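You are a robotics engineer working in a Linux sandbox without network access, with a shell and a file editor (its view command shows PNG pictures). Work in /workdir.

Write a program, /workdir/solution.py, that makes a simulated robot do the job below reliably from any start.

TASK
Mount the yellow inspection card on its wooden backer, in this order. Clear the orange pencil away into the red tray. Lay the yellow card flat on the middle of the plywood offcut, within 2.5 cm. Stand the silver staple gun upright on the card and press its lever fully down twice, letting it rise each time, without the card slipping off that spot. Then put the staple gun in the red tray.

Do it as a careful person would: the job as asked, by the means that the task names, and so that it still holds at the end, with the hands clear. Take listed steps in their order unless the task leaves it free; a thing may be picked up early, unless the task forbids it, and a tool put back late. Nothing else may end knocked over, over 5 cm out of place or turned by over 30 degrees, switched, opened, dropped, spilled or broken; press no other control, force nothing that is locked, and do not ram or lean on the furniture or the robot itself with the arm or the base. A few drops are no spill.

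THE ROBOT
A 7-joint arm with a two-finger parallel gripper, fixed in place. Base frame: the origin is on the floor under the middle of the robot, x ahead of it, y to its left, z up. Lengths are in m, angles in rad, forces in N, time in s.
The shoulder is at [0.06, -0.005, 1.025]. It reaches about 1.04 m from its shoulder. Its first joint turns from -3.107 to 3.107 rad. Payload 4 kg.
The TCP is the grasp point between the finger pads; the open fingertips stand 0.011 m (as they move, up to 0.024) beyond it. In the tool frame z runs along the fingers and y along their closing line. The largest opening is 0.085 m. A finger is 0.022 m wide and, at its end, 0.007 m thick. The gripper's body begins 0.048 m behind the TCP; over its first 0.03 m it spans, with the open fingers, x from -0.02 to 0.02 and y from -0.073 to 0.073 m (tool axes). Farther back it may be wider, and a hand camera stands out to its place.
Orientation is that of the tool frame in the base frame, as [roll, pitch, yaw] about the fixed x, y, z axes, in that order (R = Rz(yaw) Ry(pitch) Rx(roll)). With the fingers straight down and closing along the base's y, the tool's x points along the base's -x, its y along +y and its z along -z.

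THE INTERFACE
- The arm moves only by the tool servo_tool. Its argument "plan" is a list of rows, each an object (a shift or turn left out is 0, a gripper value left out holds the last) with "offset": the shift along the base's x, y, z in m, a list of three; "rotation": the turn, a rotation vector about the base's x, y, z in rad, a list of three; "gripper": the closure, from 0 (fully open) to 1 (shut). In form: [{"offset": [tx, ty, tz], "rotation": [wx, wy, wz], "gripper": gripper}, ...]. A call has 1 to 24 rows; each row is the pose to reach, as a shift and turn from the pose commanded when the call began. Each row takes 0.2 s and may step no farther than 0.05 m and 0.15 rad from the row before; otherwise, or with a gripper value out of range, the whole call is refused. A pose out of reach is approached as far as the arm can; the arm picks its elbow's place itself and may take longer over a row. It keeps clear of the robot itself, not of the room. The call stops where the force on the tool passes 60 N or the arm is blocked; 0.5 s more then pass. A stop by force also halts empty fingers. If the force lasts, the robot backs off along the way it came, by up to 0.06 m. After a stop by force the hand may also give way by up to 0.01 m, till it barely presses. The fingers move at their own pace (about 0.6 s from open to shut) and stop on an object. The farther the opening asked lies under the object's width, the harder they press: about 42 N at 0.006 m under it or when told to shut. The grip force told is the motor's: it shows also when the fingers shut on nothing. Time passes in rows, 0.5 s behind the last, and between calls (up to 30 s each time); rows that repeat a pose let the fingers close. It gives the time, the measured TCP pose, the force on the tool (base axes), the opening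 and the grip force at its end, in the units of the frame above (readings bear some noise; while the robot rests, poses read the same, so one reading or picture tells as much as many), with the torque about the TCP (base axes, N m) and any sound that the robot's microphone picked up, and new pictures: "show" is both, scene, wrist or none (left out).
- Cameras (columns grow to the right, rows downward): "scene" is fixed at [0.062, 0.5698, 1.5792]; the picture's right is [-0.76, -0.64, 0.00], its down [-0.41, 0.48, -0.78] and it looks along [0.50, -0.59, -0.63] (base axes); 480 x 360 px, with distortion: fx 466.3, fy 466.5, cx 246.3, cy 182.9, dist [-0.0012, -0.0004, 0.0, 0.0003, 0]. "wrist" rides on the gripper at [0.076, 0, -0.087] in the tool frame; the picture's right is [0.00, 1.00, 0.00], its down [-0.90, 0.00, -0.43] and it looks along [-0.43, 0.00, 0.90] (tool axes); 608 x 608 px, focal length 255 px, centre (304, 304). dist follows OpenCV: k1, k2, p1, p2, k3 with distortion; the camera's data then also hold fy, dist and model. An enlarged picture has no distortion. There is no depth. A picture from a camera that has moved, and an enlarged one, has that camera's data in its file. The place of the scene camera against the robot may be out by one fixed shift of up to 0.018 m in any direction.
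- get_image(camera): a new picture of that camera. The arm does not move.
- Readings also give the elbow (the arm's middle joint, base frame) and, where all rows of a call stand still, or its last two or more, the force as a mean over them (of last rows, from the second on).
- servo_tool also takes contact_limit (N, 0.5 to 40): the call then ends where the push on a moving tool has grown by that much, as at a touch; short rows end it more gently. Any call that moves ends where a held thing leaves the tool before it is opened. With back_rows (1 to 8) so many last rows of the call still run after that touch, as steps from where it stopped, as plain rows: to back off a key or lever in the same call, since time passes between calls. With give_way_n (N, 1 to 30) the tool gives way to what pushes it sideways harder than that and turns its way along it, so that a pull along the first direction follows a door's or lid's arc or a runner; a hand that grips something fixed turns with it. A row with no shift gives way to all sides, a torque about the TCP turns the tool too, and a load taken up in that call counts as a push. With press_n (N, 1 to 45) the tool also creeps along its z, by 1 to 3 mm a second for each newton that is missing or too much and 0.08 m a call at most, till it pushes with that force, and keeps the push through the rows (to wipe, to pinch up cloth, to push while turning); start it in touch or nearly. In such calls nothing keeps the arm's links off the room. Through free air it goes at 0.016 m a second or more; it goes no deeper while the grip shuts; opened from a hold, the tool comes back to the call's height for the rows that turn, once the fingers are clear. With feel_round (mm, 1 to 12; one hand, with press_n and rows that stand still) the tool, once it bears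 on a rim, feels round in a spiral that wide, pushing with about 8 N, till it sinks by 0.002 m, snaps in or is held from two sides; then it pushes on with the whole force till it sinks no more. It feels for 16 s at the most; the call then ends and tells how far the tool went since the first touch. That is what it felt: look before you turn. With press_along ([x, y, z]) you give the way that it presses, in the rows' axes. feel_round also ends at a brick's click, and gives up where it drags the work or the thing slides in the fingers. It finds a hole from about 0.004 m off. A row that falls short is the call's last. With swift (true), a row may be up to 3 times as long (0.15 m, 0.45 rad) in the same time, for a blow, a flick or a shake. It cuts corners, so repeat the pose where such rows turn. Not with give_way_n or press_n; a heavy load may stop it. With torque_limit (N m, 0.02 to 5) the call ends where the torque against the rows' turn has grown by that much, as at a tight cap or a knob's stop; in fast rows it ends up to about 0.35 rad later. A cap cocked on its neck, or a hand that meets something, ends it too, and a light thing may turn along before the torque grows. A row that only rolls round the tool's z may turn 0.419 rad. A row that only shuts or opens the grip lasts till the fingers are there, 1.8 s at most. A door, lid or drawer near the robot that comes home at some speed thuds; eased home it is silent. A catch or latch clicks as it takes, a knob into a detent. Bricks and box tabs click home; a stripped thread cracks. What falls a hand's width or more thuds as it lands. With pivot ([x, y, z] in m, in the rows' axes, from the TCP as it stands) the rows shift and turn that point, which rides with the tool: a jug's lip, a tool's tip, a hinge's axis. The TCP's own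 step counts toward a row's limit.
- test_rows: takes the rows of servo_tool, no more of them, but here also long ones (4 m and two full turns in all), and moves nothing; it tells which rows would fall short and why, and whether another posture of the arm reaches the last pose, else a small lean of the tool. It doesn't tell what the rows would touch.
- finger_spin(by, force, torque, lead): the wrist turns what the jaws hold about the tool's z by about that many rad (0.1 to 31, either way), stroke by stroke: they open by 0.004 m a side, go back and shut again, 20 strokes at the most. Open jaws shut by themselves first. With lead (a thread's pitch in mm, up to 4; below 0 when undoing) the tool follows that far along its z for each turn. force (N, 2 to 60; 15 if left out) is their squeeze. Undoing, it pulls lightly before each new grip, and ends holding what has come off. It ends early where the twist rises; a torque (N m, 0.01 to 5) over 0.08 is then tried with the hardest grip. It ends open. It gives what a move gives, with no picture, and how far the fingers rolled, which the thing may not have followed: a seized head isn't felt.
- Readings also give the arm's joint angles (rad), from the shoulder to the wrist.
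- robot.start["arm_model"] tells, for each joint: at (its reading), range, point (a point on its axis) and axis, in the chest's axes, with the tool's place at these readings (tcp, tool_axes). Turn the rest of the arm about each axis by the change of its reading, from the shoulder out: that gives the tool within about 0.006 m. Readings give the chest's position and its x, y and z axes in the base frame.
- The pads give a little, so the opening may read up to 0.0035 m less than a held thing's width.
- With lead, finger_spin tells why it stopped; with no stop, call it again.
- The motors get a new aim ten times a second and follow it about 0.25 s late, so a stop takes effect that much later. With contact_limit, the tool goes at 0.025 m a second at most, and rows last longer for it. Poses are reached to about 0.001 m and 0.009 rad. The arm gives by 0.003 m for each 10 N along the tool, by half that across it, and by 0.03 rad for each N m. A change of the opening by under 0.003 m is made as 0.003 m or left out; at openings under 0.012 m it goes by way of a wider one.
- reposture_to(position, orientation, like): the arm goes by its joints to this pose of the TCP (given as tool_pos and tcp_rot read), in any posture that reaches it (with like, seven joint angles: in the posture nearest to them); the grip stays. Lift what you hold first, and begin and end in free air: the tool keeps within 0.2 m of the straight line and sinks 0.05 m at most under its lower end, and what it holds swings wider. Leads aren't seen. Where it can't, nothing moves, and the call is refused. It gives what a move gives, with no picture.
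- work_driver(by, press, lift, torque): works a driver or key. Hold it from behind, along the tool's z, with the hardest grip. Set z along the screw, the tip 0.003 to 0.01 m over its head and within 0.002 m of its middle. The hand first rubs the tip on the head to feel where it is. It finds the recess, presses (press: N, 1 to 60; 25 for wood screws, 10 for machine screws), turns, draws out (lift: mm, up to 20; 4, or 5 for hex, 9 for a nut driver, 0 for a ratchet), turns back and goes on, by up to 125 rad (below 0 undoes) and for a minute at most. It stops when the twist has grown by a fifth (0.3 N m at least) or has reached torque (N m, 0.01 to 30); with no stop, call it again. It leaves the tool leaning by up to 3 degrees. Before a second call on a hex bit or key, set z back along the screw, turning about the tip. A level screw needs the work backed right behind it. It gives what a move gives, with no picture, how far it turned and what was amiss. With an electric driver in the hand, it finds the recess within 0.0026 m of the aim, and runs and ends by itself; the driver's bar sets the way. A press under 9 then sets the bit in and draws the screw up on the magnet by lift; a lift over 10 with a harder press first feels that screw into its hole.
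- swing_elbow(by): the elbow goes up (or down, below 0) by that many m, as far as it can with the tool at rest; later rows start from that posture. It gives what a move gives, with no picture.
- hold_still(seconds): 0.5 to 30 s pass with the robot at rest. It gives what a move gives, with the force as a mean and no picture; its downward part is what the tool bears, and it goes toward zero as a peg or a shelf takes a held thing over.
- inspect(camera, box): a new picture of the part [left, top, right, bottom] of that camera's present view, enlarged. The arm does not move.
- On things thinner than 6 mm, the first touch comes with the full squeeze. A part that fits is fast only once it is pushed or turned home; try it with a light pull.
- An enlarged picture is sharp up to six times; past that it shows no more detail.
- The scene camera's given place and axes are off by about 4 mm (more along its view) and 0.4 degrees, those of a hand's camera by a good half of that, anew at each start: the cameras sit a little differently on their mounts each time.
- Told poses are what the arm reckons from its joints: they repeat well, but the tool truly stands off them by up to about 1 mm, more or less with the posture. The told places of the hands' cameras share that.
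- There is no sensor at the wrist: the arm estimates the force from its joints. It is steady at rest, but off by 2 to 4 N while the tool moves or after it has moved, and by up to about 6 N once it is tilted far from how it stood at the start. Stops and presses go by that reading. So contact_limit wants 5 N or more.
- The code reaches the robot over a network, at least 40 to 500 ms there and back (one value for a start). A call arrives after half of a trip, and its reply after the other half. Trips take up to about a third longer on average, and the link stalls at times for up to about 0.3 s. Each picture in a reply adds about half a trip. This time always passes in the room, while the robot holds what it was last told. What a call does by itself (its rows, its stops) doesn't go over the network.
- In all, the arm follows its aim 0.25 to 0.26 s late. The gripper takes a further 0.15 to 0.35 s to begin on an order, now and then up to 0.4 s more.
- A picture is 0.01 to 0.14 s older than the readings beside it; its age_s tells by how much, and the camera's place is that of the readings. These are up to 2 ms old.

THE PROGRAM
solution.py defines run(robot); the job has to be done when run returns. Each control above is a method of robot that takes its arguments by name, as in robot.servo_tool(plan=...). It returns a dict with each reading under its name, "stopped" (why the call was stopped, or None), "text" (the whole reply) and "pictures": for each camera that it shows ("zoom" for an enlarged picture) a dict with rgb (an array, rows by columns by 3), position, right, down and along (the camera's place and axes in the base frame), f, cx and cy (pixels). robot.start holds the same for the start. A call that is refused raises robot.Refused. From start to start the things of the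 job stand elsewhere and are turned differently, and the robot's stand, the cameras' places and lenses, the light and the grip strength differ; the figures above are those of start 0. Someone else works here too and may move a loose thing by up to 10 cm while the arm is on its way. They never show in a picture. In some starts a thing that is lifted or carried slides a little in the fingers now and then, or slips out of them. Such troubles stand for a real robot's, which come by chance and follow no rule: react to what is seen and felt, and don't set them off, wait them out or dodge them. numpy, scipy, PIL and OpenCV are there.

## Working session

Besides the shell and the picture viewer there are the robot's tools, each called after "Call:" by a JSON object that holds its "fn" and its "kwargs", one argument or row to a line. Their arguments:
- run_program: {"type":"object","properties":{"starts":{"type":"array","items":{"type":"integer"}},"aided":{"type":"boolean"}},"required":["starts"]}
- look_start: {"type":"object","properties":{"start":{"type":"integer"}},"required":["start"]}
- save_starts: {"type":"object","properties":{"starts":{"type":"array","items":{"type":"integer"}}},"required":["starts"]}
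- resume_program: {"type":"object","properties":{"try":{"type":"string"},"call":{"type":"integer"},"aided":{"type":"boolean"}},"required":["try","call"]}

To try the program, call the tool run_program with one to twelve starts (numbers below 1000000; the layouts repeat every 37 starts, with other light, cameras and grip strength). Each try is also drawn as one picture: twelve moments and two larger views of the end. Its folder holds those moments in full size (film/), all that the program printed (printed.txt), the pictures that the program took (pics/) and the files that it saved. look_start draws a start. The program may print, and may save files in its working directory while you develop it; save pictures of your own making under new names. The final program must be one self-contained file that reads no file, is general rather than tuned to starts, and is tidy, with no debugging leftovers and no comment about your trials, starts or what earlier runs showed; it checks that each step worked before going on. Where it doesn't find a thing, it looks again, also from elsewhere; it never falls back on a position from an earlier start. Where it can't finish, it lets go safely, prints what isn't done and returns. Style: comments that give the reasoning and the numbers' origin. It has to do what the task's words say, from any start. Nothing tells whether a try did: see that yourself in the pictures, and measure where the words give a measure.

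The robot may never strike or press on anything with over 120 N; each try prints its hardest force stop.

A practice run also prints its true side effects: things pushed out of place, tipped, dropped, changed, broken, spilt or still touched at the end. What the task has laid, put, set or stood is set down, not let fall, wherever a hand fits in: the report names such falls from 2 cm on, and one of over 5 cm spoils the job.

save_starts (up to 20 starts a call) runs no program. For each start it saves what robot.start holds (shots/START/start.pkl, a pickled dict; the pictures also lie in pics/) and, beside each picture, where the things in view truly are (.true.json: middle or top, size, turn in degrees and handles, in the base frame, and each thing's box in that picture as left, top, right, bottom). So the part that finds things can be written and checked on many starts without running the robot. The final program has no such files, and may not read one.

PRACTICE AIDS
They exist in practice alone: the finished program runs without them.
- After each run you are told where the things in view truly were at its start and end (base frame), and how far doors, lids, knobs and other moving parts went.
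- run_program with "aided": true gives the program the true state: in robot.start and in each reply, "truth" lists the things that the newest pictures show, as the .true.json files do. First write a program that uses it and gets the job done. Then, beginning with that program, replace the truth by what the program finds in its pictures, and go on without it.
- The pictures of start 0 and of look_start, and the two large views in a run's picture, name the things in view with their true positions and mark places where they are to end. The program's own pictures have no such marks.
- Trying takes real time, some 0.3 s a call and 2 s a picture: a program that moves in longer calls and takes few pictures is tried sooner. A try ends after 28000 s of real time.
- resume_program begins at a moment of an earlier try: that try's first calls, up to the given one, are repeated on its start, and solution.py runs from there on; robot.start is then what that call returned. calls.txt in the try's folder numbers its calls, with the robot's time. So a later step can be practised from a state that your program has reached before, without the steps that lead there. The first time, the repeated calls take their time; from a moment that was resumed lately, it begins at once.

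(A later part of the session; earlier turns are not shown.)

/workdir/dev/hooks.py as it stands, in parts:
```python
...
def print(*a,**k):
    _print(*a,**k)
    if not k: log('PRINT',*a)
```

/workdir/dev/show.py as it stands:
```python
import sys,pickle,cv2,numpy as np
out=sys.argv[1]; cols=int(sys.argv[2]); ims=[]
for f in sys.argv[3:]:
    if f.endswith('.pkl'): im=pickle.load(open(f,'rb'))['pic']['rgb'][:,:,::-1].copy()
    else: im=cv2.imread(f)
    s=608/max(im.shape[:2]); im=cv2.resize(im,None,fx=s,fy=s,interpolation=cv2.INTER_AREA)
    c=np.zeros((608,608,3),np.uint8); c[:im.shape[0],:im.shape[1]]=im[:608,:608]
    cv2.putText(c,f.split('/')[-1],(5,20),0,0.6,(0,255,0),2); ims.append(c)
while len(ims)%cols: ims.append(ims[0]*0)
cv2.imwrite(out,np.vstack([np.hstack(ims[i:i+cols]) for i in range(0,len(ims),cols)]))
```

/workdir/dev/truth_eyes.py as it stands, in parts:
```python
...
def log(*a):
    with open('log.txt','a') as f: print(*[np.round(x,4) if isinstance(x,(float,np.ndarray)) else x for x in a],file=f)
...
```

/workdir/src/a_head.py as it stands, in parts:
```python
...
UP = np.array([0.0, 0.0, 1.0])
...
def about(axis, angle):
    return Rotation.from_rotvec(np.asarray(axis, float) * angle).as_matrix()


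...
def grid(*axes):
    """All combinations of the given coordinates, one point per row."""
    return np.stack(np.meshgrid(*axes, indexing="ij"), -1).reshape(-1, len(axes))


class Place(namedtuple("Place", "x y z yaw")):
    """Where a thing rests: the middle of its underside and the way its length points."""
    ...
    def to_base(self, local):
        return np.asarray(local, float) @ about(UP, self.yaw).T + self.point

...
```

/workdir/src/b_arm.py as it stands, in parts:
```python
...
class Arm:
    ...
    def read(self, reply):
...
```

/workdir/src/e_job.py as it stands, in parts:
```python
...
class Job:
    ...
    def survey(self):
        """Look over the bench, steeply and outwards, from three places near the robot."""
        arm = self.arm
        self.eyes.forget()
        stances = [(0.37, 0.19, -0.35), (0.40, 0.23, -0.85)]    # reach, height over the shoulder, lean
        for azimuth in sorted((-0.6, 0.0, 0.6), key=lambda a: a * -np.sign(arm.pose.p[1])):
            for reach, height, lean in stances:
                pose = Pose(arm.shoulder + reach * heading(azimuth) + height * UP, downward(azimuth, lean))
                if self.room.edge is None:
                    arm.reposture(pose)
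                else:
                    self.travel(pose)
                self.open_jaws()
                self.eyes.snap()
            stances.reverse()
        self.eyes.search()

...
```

View /workdir/view/a.png

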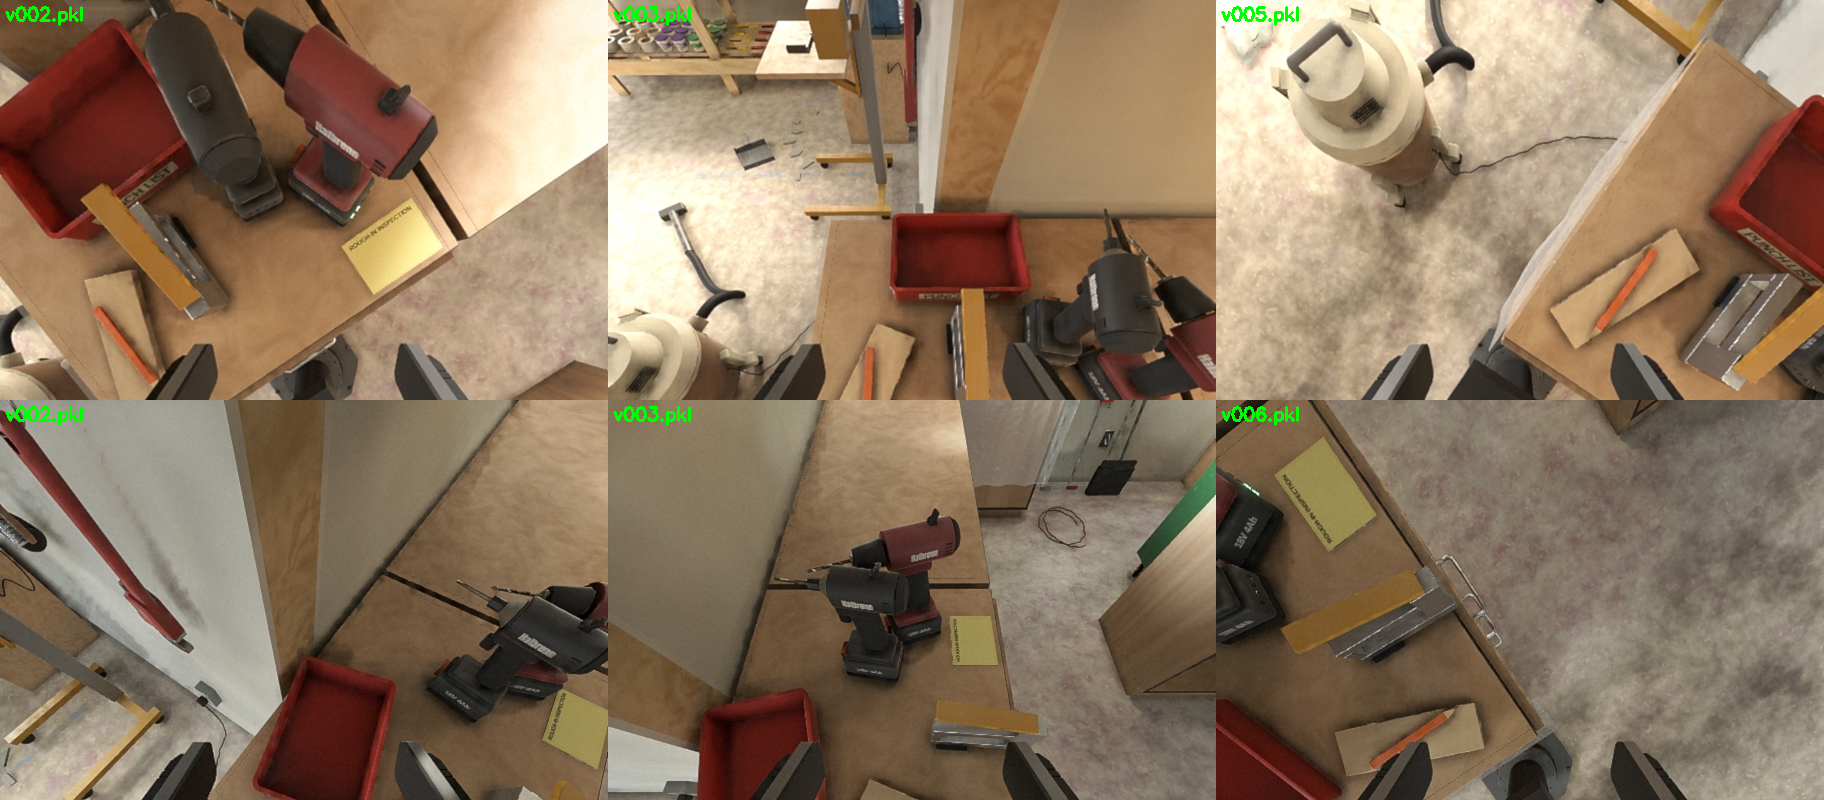

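```bash
cd /workdir && sed -i 's/(0.40, 0.23, -0.85)/(0.44, 0.22, -0.8)/' src/e_job.py && cat > dev/data.py <<'EOF'
import sys,json,pickle,glob,time,numpy as np
exec(''.join(open(f).read() for f in ['src/a_head.py']))
NAMES={'pencil':'carpenter pencil','card':'inspection placard','plywood':'plywood offcut','tray':'punch list tray','gun':'staple gun'}
def true_place(t):
    c=t.get('centre',t.get('top')); z=t['foot_top_z'][0] if 'foot_top_z' in t else c[2]-0.004
    return Place(c[0],c[1],z,np.radians(t['yaw']))
def layout_truth(s):
    T={}
    for c in ['wrist','scene']:
        for t in json.load(open(f'shots/{s%37}/pics/000_{c}.true.json'))['things']: T[t['name']]=t
    return {k:true_place(T[v]) for k,v in NAMES.items()}
def bench_frame(s):
    p=layout_truth(s)['plywood']; yaw=round((p.yaw+np.radians(112))/(np.pi/2))*np.pi/2
    return Place(*(p.point-about(UP,yaw)@[0.42,-0.019,0.88]),yaw)
def proj(pic,P):
    d=np.asarray(P)-pic['position']; z=d@pic['along']
    return np.c_[pic['cx']+pic['f']*(d@pic['right'])/z,pic['cy']+pic['f']*(d@pic['down'])/z]
def startpics():
    for s in range(37): yield s,pickle.load(open(f'shots/{s}/start.pkl','rb'))['pictures']['wrist'],layout_truth(s)
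def runpics(pat='runs/0*_start*'):
    for r in sorted(glob.glob(pat)):
        for f in sorted(glob.glob(r+'/v0*.pkl')):
            d=pickle.load(open(f,'rb'))
            if 'chain' in d: yield int(r.split('start')[1]),f,d
EOF
cat > /tmp/t.py <<'EOF'
exec(open('dev/data.py').read())
np.set_printoptions(precision=2,suppress=True,linewidth=170)
def samp(pic,P):
    uv=proj(pic,P); ok=(uv[:,0]>3)&(uv[:,0]<604)&(uv[:,1]>3)&(uv[:,1]<325)
    if ok.sum()<0.4*len(P): return None
    im=cv2.blur(pic['rgb'].astype(np.float32),(3,3))+4; u=uv[ok].round().astype(int); c=np.log(im[u[:,1],u[:,0]])
    return np.c_[c[:,0]-c[:,1],c[:,1]-c[:,2],c[:,1]]
S={}
def add(s,pic,T,start):
    o=bench_frame(s); b=samp(pic,o.to_base(grid(np.linspace(0.32,0.7,20),np.linspace(-0.18,0.3,20),[0.88])))
    if b is None: return
    ref=np.median(b,0); S.setdefault('bench abs',[]).append(ref)
    w=b[(np.abs(b-ref)[:,:2]<0.15).all(1)]-ref; S.setdefault('bench p5',[]).append(np.percentile(w,5,axis=0)); S.setdefault('bench p95',[]).append(np.percentile(w,95,axis=0))
    L=np.linspace
    pts={'card':T['card'].to_base(grid(L(-.06,.06,9),L(-.04,.02,7),[.003])),'pencil':T['pencil'].to_base(grid(L(-.08,.05,20),[0],[.008])),
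      'tray':T['tray'].to_base(grid(L(-.1,.1,9),L(-.06,.06,7),[.05])),'gun':T['gun'].to_base([(u,v,np.interp(u,[-.082,.071],[.143,.111])) for u in L(-.07,.06,10) for v in (-.008,0,.008)]),
      'plywood':T['plywood'].to_base(grid([-.11,-.1,.1,.11],L(-.03,.03,7),[.018])),
      'floor':o.to_base(grid(L(.4,1,12),L(-.9,-.5,12),[0]))}
    for k,P in pts.items():
        v=samp(pic,P)
        if v is not None: S.setdefault(k,[]).append(np.median(v,0)-ref); S.setdefault(k+' abs',[]).append(np.median(v,0))
for s,pic,T in startpics(): add(s,pic,T,1)
for s,f,d in runpics():
    if len(d['truth'])==5 and d['opening']>0.08 and int(f[-7:-4])<14: add(s,d['pic'],{k:true_place(t) for k,t in d['truth'].items()},0)
for k in sorted(S):
    v=np.array(S[k]); print(f'{k:12s}',len(v),*[np.percentile(v[:,i],[0,5,50,95,100]) for i in range(3)])
EOF
python3 /tmp/t.py
```

```text
bench abs    98 [0.19 0.22 0.26 0.37 0.91] [0.22 0.27 0.32 0.36 0.37] [3.63 3.96 4.81 4.99 5.08]
bench p5     98 [-0.14 -0.11 -0.07 -0.04  0.  ] [-0.14 -0.11 -0.05 -0.02  0.09] [-0.79 -0.76 -0.43 -0.25 -0.03]
bench p95    98 [-0.07  0.02  0.05  0.09  0.14] [-0.04  0.03  0.05  0.09  0.14] [0.   0.12 0.27 0.59 0.98]
card         33 [-0.24 -0.19 -0.13 -0.09 -0.09] [0.05 0.12 0.19 0.22 0.23] [0.23 0.26 0.49 0.71 0.86]
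card abs     33 [0.08 0.09 0.13 0.16 0.17] [0.43 0.46 0.53 0.55 0.55] [4.96 5.   5.21 5.45 5.48]
floor        76 [-0.61 -0.14 -0.05  0.02  0.04] [-0.21 -0.2  -0.03  0.04  0.09] [-0.17 -0.05  0.11  0.38  0.77]
floor abs    76 [0.1  0.13 0.2  0.29 0.31] [0.08 0.13 0.26 0.37 0.38] [4.23 4.58 4.9  5.1  5.15]
gun          30 [-0.05  0.06  0.08  0.12  0.13] [0.23 0.26 0.41 0.49 0.51] [-0.21 -0.2   0.03  0.22  0.9 ]
gun abs      30 [0.31 0.31 0.35 0.39 0.4 ] [0.58 0.61 0.74 0.83 0.86] [4.54 4.57 4.74 4.94 5.09]
pencil       63 [-0.04  0.32  0.42  0.5   0.51] [0.12 0.14 0.24 0.33 0.4 ] [-0.58 -0.31 -0.16  0.    0.58]
pencil abs   63 [0.55 0.59 0.68 0.77 0.81] [0.4  0.44 0.56 0.63 0.7 ] [3.97 4.16 4.64 4.79 4.92]
plywood      81 [-0.19 -0.11 -0.07 -0.04 -0.03] [-0.12 -0.08 -0.02 -0.    0.01] [0.12 0.17 0.24 0.54 0.72]
plywood abs  81 [0.13 0.15 0.18 0.23 0.26] [0.21 0.24 0.3  0.34 0.36] [4.66 4.81 5.08 5.2  5.27]
tray         35 [0.12 0.15 0.77 0.88 0.92] [-0.15 -0.13 -0.07 -0.01  0.  ] [-1.43 -1.34 -1.08 -0.25 -0.22]
tray abs     35 [0.97 1.   1.06 1.16 1.17] [0.18 0.19 0.24 0.31 0.37] [3.1  3.23 3.51 3.85 3.88]
```

```bash
cd /workdir && cat > /tmp/t.py <<'EOF'
exec(open('dev/data.py').read())
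rows=[]
for f in ['runs/010_start21/v002.pkl','runs/010_start28/v003.pkl','runs/009_start9/v002.pkl']:
    pic=pickle.load(open(f,'rb'))['pic']; im=pic['rgb'][:400]
    c=np.log(cv2.GaussianBlur(im.astype(np.float32),(0,0),0.8)+4); a=c[...,0]-c[...,1]; b=c[...,1]-c[...,2]
    cm=lambda x,lo,hi: cv2.applyColorMap(np.clip((x-lo)/(hi-lo)*255,0,255).astype(np.uint8),cv2.COLORMAP_TURBO)
    rows.append(np.hstack([im[:,:,::-1],cm(a,0,0.5),cm(b,0,0.6)]))
cv2.imwrite('view/a.png',cv2.resize(np.vstack(rows),None,fx=0.85,fy=0.85,interpolation=cv2.INTER_AREA))
EOF
python3 /tmp/t.py
```

```text
(no output)
```

View /workdir/view/a.png

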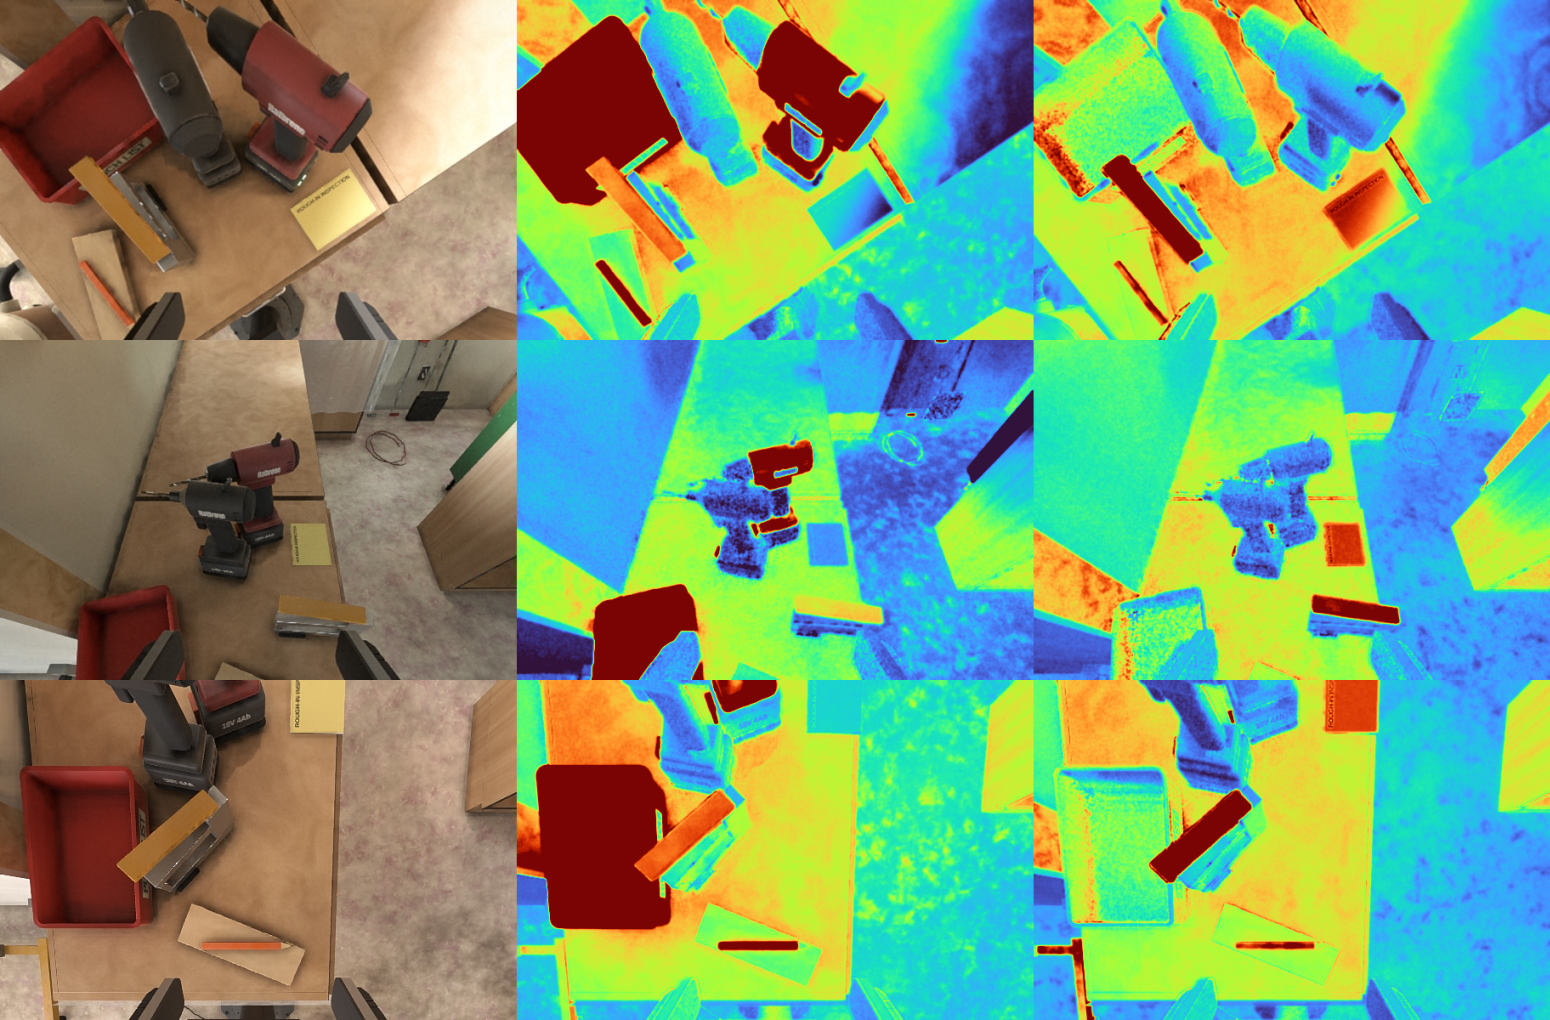

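```bash
cd /workdir && cat > /tmp/t.py <<'EOF'
exec(open('dev/data.py').read())
np.set_printoptions(precision=2,suppress=True,linewidth=170)
for f,s in (('runs/010_start21/v002.pkl',21),('runs/010_start28/v003.pkl',28)):
  pic=pickle.load(open(f,'rb'))['pic']; o=bench_frame(s)
  uv=proj(pic,o.to_base(np.vstack([grid(np.linspace(1.0,1.5,60),np.linspace(-0.18,0.0,30),[0.88]),grid(np.linspace(.68,.76,20),np.linspace(-0.18,-0.08,30),[0.88])]))).round().astype(int)
  uv=uv[(uv[:,0]>3)&(uv[:,0]<604)&(uv[:,1]>3)&(uv[:,1]<325)]
  v=cv2.blur(pic['rgb'].astype(np.float32),(3,3))[uv[:,1],uv[:,0]]
  for K in (1e5,400,320,285):
    t=np.log((v+4)/(K-v)); print(K,end=' ')
    for lo in range(80,240,25):
        m=(v[:,1]>lo)&(v[:,1]<lo+25)
        if m.sum()>10: print(lo,np.median(t[m,0]-t[m,1]).round(2),np.median(t[m,1]-t[m,2]).round(2),end=' | ')
    print()
EOF
python3 /tmp/t.py
```

```text
100000.0 105 0.29 0.39 | 130 0.27 0.37 | 155 0.22 0.26 | 180 0.19 0.22 | 205 0.13 0.2 | 230 0.03 0.12 | 
400 105 0.46 0.53 | 130 0.44 0.51 | 155 0.43 0.42 | 180 0.41 0.4 | 205 0.33 0.4 | 230 0.07 0.28 | 
320 105 0.54 0.58 | 130 0.53 0.57 | 155 0.55 0.49 | 180 0.58 0.49 | 205 0.52 0.53 | 230 0.13 0.44 | 
285 105 0.6 0.62 | 130 0.61 0.61 | 155 0.68 0.56 | 180 0.77 0.57 | 205 0.8 0.67 | 230 0.23 0.65 | 
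100000.0 80 0.24 0.32 | 105 0.21 0.31 | 130 0.19 0.29 | 
400 80 0.34 0.41 | 105 0.32 0.42 | 130 0.3 0.41 | 
320 80 0.37 0.44 | 105 0.37 0.45 | 130 0.35 0.46 | 
285 80 0.4 0.46 | 105 0.4 0.48 | 130 0.4 0.5 | 
```

```bash
cd /workdir && cat > /tmp/t.py <<'EOF'
exec(open('dev/data.py').read())
np.set_printoptions(precision=2,suppress=True,linewidth=170)
def samp(pic,P):
    uv=proj(pic,P); ok=(uv[:,0]>3)&(uv[:,0]<604)&(uv[:,1]>3)&(uv[:,1]<325)
    if ok.sum()<0.5*len(P): return None
    im=cv2.blur(pic['rgb'].astype(np.float32),(3,3)); u=uv[ok].round().astype(int); v=im[u[:,1],u[:,0]]; c=np.log((v+4)/(320-v))
    return np.c_[c[:,0]-c[:,1],c[:,1]-c[:,2],2*c[:,1]-c[:,0]-c[:,2],c[:,1]]
S={}
def add(s,pic,T,start):
    o=bench_frame(s); L=np.linspace
    pts={'bench':o.to_base(grid(L(0.32,0.55,20),L(-0.18,0.1,20),[0.88])),'card':T['card'].to_base(grid(L(-.06,.06,9),L(-.04,.02,7),[.003])),'pencil'+('_tray' if T['pencil'].z<.89 else ''):T['pencil'].to_base(grid(L(-.08,.05,20),[0],[.008])),
      'tray':T['tray'].to_base(grid(L(-.1,.1,9),L(-.06,.06,7),[.05])),'gun':T['gun'].to_base([(u,v,np.interp(u,[-.082,.071],[.143,.111])) for u in L(-.07,.06,10) for v in (-.008,0,.008)]),
      'plywood':T['plywood'].to_base(grid([-.11,-.1,.1,.11],L(-.03,.03,7),[.018])),
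      'drillred':Place(*o.to_base([.852,-.012,.88]),o.yaw+np.radians(110)).to_base(grid(L(-.04,.03,6),[0],L(.195,.225,4))),
      'drillgrey':Place(*o.to_base([.748,.07,.88]),o.yaw+np.radians(80)).to_base(grid(L(-.04,.03,6),[0],L(.195,.225,4))),
      'floor':o.to_base(grid(L(.4,.8,12),L(-.34,-.28,6),[.88]))}
    for k,P in pts.items():
        v=samp(pic,P)
        if v is not None: S.setdefault(k,[]).append(np.median(v,0))
for s,pic,T in startpics(): add(s,pic,T,1)
for s,f,d in runpics():
    if len(d['truth'])==5 and d['opening']>0.08 and int(f[-7:-4])<20: add(s,d['pic'],{k:true_place(t) for k,t in d['truth'].items()},0)
print('a, b, b-a, G: percentiles 2,15,50,85,98')
for k in sorted(S):
    v=np.array(S[k]); print(f'{k:12s}',len(v),*[np.percentile(v[:,i],[2,15,50,85,98]) for i in range(4)])
EOF
python3 /tmp/t.py
```

```text
a, b, b-a, G: percentiles 2,15,50,85,98
bench        102 [0.32 0.39 0.45 0.54 0.6 ] [0.39 0.46 0.51 0.55 0.58] [-0.04 -0.01  0.06  0.08  0.12] [-0.94 -0.56 -0.36 -0.16  0.02]
card         80 [0.16 0.25 0.34 0.45 0.55] [0.81 0.89 0.98 1.08 1.15] [0.52 0.54 0.64 0.68 0.78] [-0.24 -0.02  0.37  0.75  1.  ]
drillgrey    10 [0.03 0.04 0.1  0.17 0.17] [0.08 0.08 0.1  0.21 0.23] [-0.03 -0.01  0.03  0.05  0.06] [-1.81 -1.72 -1.51 -1.12 -1.02]
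drillred     5 [0.71 0.86 0.97 0.99 1.  ] [0.1  0.11 0.14 0.15 0.15] [-0.86 -0.86 -0.85 -0.72 -0.6 ] [-1.67 -1.5  -1.36 -1.29 -1.22]
floor        37 [0.13 0.18 0.27 0.36 0.41] [0.13 0.22 0.26 0.28 0.31] [-0.11 -0.08 -0.    0.03  0.05] [-1.19 -0.48 -0.25 -0.03  0.12]
gun          34 [0.48 0.58 0.64 0.71 0.79] [0.81 0.87 0.99 1.11 1.19] [0.19 0.29 0.37 0.43 0.48] [-0.88 -0.8  -0.54 -0.37 -0.17]
pencil       62 [1.   1.1  1.31 1.43 1.52] [0.58 0.68 0.75 0.8  0.85] [-0.72 -0.66 -0.55 -0.45 -0.32] [-1.13 -0.95 -0.73 -0.58 -0.49]
pencil_tray  9 [1.   1.04 1.19 1.26 1.29] [0.63 0.64 0.72 0.78 0.88] [-0.59 -0.49 -0.47 -0.3  -0.27] [-1.61 -1.48 -1.34 -1.2  -1.02]
plywood      103 [0.27 0.36 0.43 0.52 0.58] [0.41 0.47 0.52 0.56 0.6 ] [-0.02  0.02  0.1   0.13  0.19] [-0.65 -0.23 -0.01  0.14  0.33]
tray         38 [1.21 1.26 1.32 1.41 1.45] [0.21 0.23 0.27 0.3  0.34] [-1.2  -1.16 -1.04 -1.   -0.92] [-2.54 -2.37 -2.17 -1.96 -1.74]
```

```bash
cd /workdir && cat > /tmp/t.py <<'EOF'
exec(open('dev/data.py').read())
np.set_printoptions(precision=3,suppress=True,linewidth=170)
V=[]
for s in range(37):
    d=pickle.load(open(f'shots/{s}/start.pkl','rb')); p=d['pictures']['wrist']; R=Rotation.from_euler('xyz',d['tcp_rot']).as_matrix()
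    V.append([*p['rgb'].shape[:2],p['f'],p['cx'],p['cy'],*(R.T@(p['position']-np.array(d['tool_pos']))),*(R.T@p['along']),*(R.T@p['right']),d['chest position'][2],len(p)])
V=np.array(V); print(V.min(0)); print(V.max(0)); print(p.keys())
EOF
python3 /tmp/t.py; python3 dev/show.py view/a.png 4 runs/010_start28/v0{10,15,22,26,27,28,32,33}.pkl;  python3 -c "
import cv2; a=cv2.imread('view/a.png'); cv2.imwrite('view/a.png',cv2.resize(a,None,fx=.7,fy=.7,interpolation=cv2.INTER_AREA))"; grep snap runs/010_start28/log.txt | cut -c1-70 | sed -n '7,40p'
```

```text
[608.    608.    255.1   304.    304.      0.074  -0.001  -0.087  -0.432  -0.002   0.902  -0.002   1.     -0.002   1.025   9.   ]
[608.    608.    255.1   304.    304.      0.077   0.001  -0.086  -0.428   0.002   0.904   0.002   1.      0.002   1.025   9.   ]
dict_keys(['position', 'right', 'down', 'along', 'f', 'cx', 'cy', 'age_s', 'rgb'])
snap 7 locate/look/look ('pencil',) w 0.0853 {'pencil': ([0.42, -0.031
snap 8 locate/look/look ('tray',) w 0.0853 {'tray': ([0.513, 0.258, 0.
snap 9 hover_over/look/look ('pencil',) w 0.0853 {'pencil': ([0.42, -0
snap 10 move_pencil/look/look ('tray',) w 0.014 {'tray': ([0.513, 0.25
snap 11 locate/look/look ('pencil',) w 0.0853 {'pencil': ([0.521, 0.29
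snap 12 locate/look/look ('card',) w 0.0853 {'card': ([0.818, -0.138, 
snap 13 locate/look/look ('plywood',) w 0.0853 {'plywood': ([0.42, -0.
snap 14 locate/look/look ('card',) w 0.0853 {'card': ([0.818, -0.138, 
snap 15 hover_over/look/look ('card',) w 0.0853 {'card': ([0.818, -0.1
snap 16 locate/look/look ('card',) w 0.0848 {'card': ([0.794, -0.193, 
snap 17 hover_over/look/look ('card',) w 0.0848 {'card': ([0.794, -0.1
snap 18 locate/look/look ('card',) w 0.0848 {'card': ([0.773, -0.183, 
snap 19 locate/look/look ('card',) w 0.0853 {'card': ([0.432, -0.019, 
snap 20 locate/look/look ('plywood', 'card') w 0.0853 {'plywood': ([0.
snap 21 hover_over/look/look ('card',) w 0.0853 {'card': ([0.432, -0.0
snap 22 locate/look/look ('card',) w 0.0848 {'card': ([0.42, -0.018, 0
snap 23 locate/look/look ('plywood', 'card') w 0.0848 {'plywood': ([0.
snap 24 locate/look/look ('gun',) w 0.0848 {'gun': ([0.579, -0.124, 0.
snap 25 hover_over/look/look ('gun',) w 0.0848 {'gun': ([0.579, -0.124
snap 26 move_gun/look/look ('card',) w 0.034 {'card': ([0.42, -0.018, 
snap 27 locate/look/look ('gun',) w 0.0848 {'gun': ([0.428, -0.001, 0.
snap 28 hover_over/look/look ('gun',) w 0.0848 {'gun': ([0.428, -0.001
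snap 29 locate/look/look ('gun',) w 0.0853 {'gun': ([0.429, -0.001, 0.
snap 30 hover_over/look/look ('gun',) w 0.0853 {'gun': ([0.429, -0.001
snap 31 locate/look/look ('gun',) w 0.0848 {'gun': ([0.43, -0.001, 0.9
snap 32 locate/look/look ('tray', 'pencil') w 0.0848 {'tray': ([0.513,
snap 33 hover_over/look/look ('gun',) w 0.0848 {'gun': ([0.43, -0.001,
snap 34 move_gun/look/look ('tray',) w 0.0348 {'tray': ([0.513, 0.258,
snap 35 locate/look/look ('gun',) w 0.0853 {'gun': ([0.52, 0.24, 0.934
```

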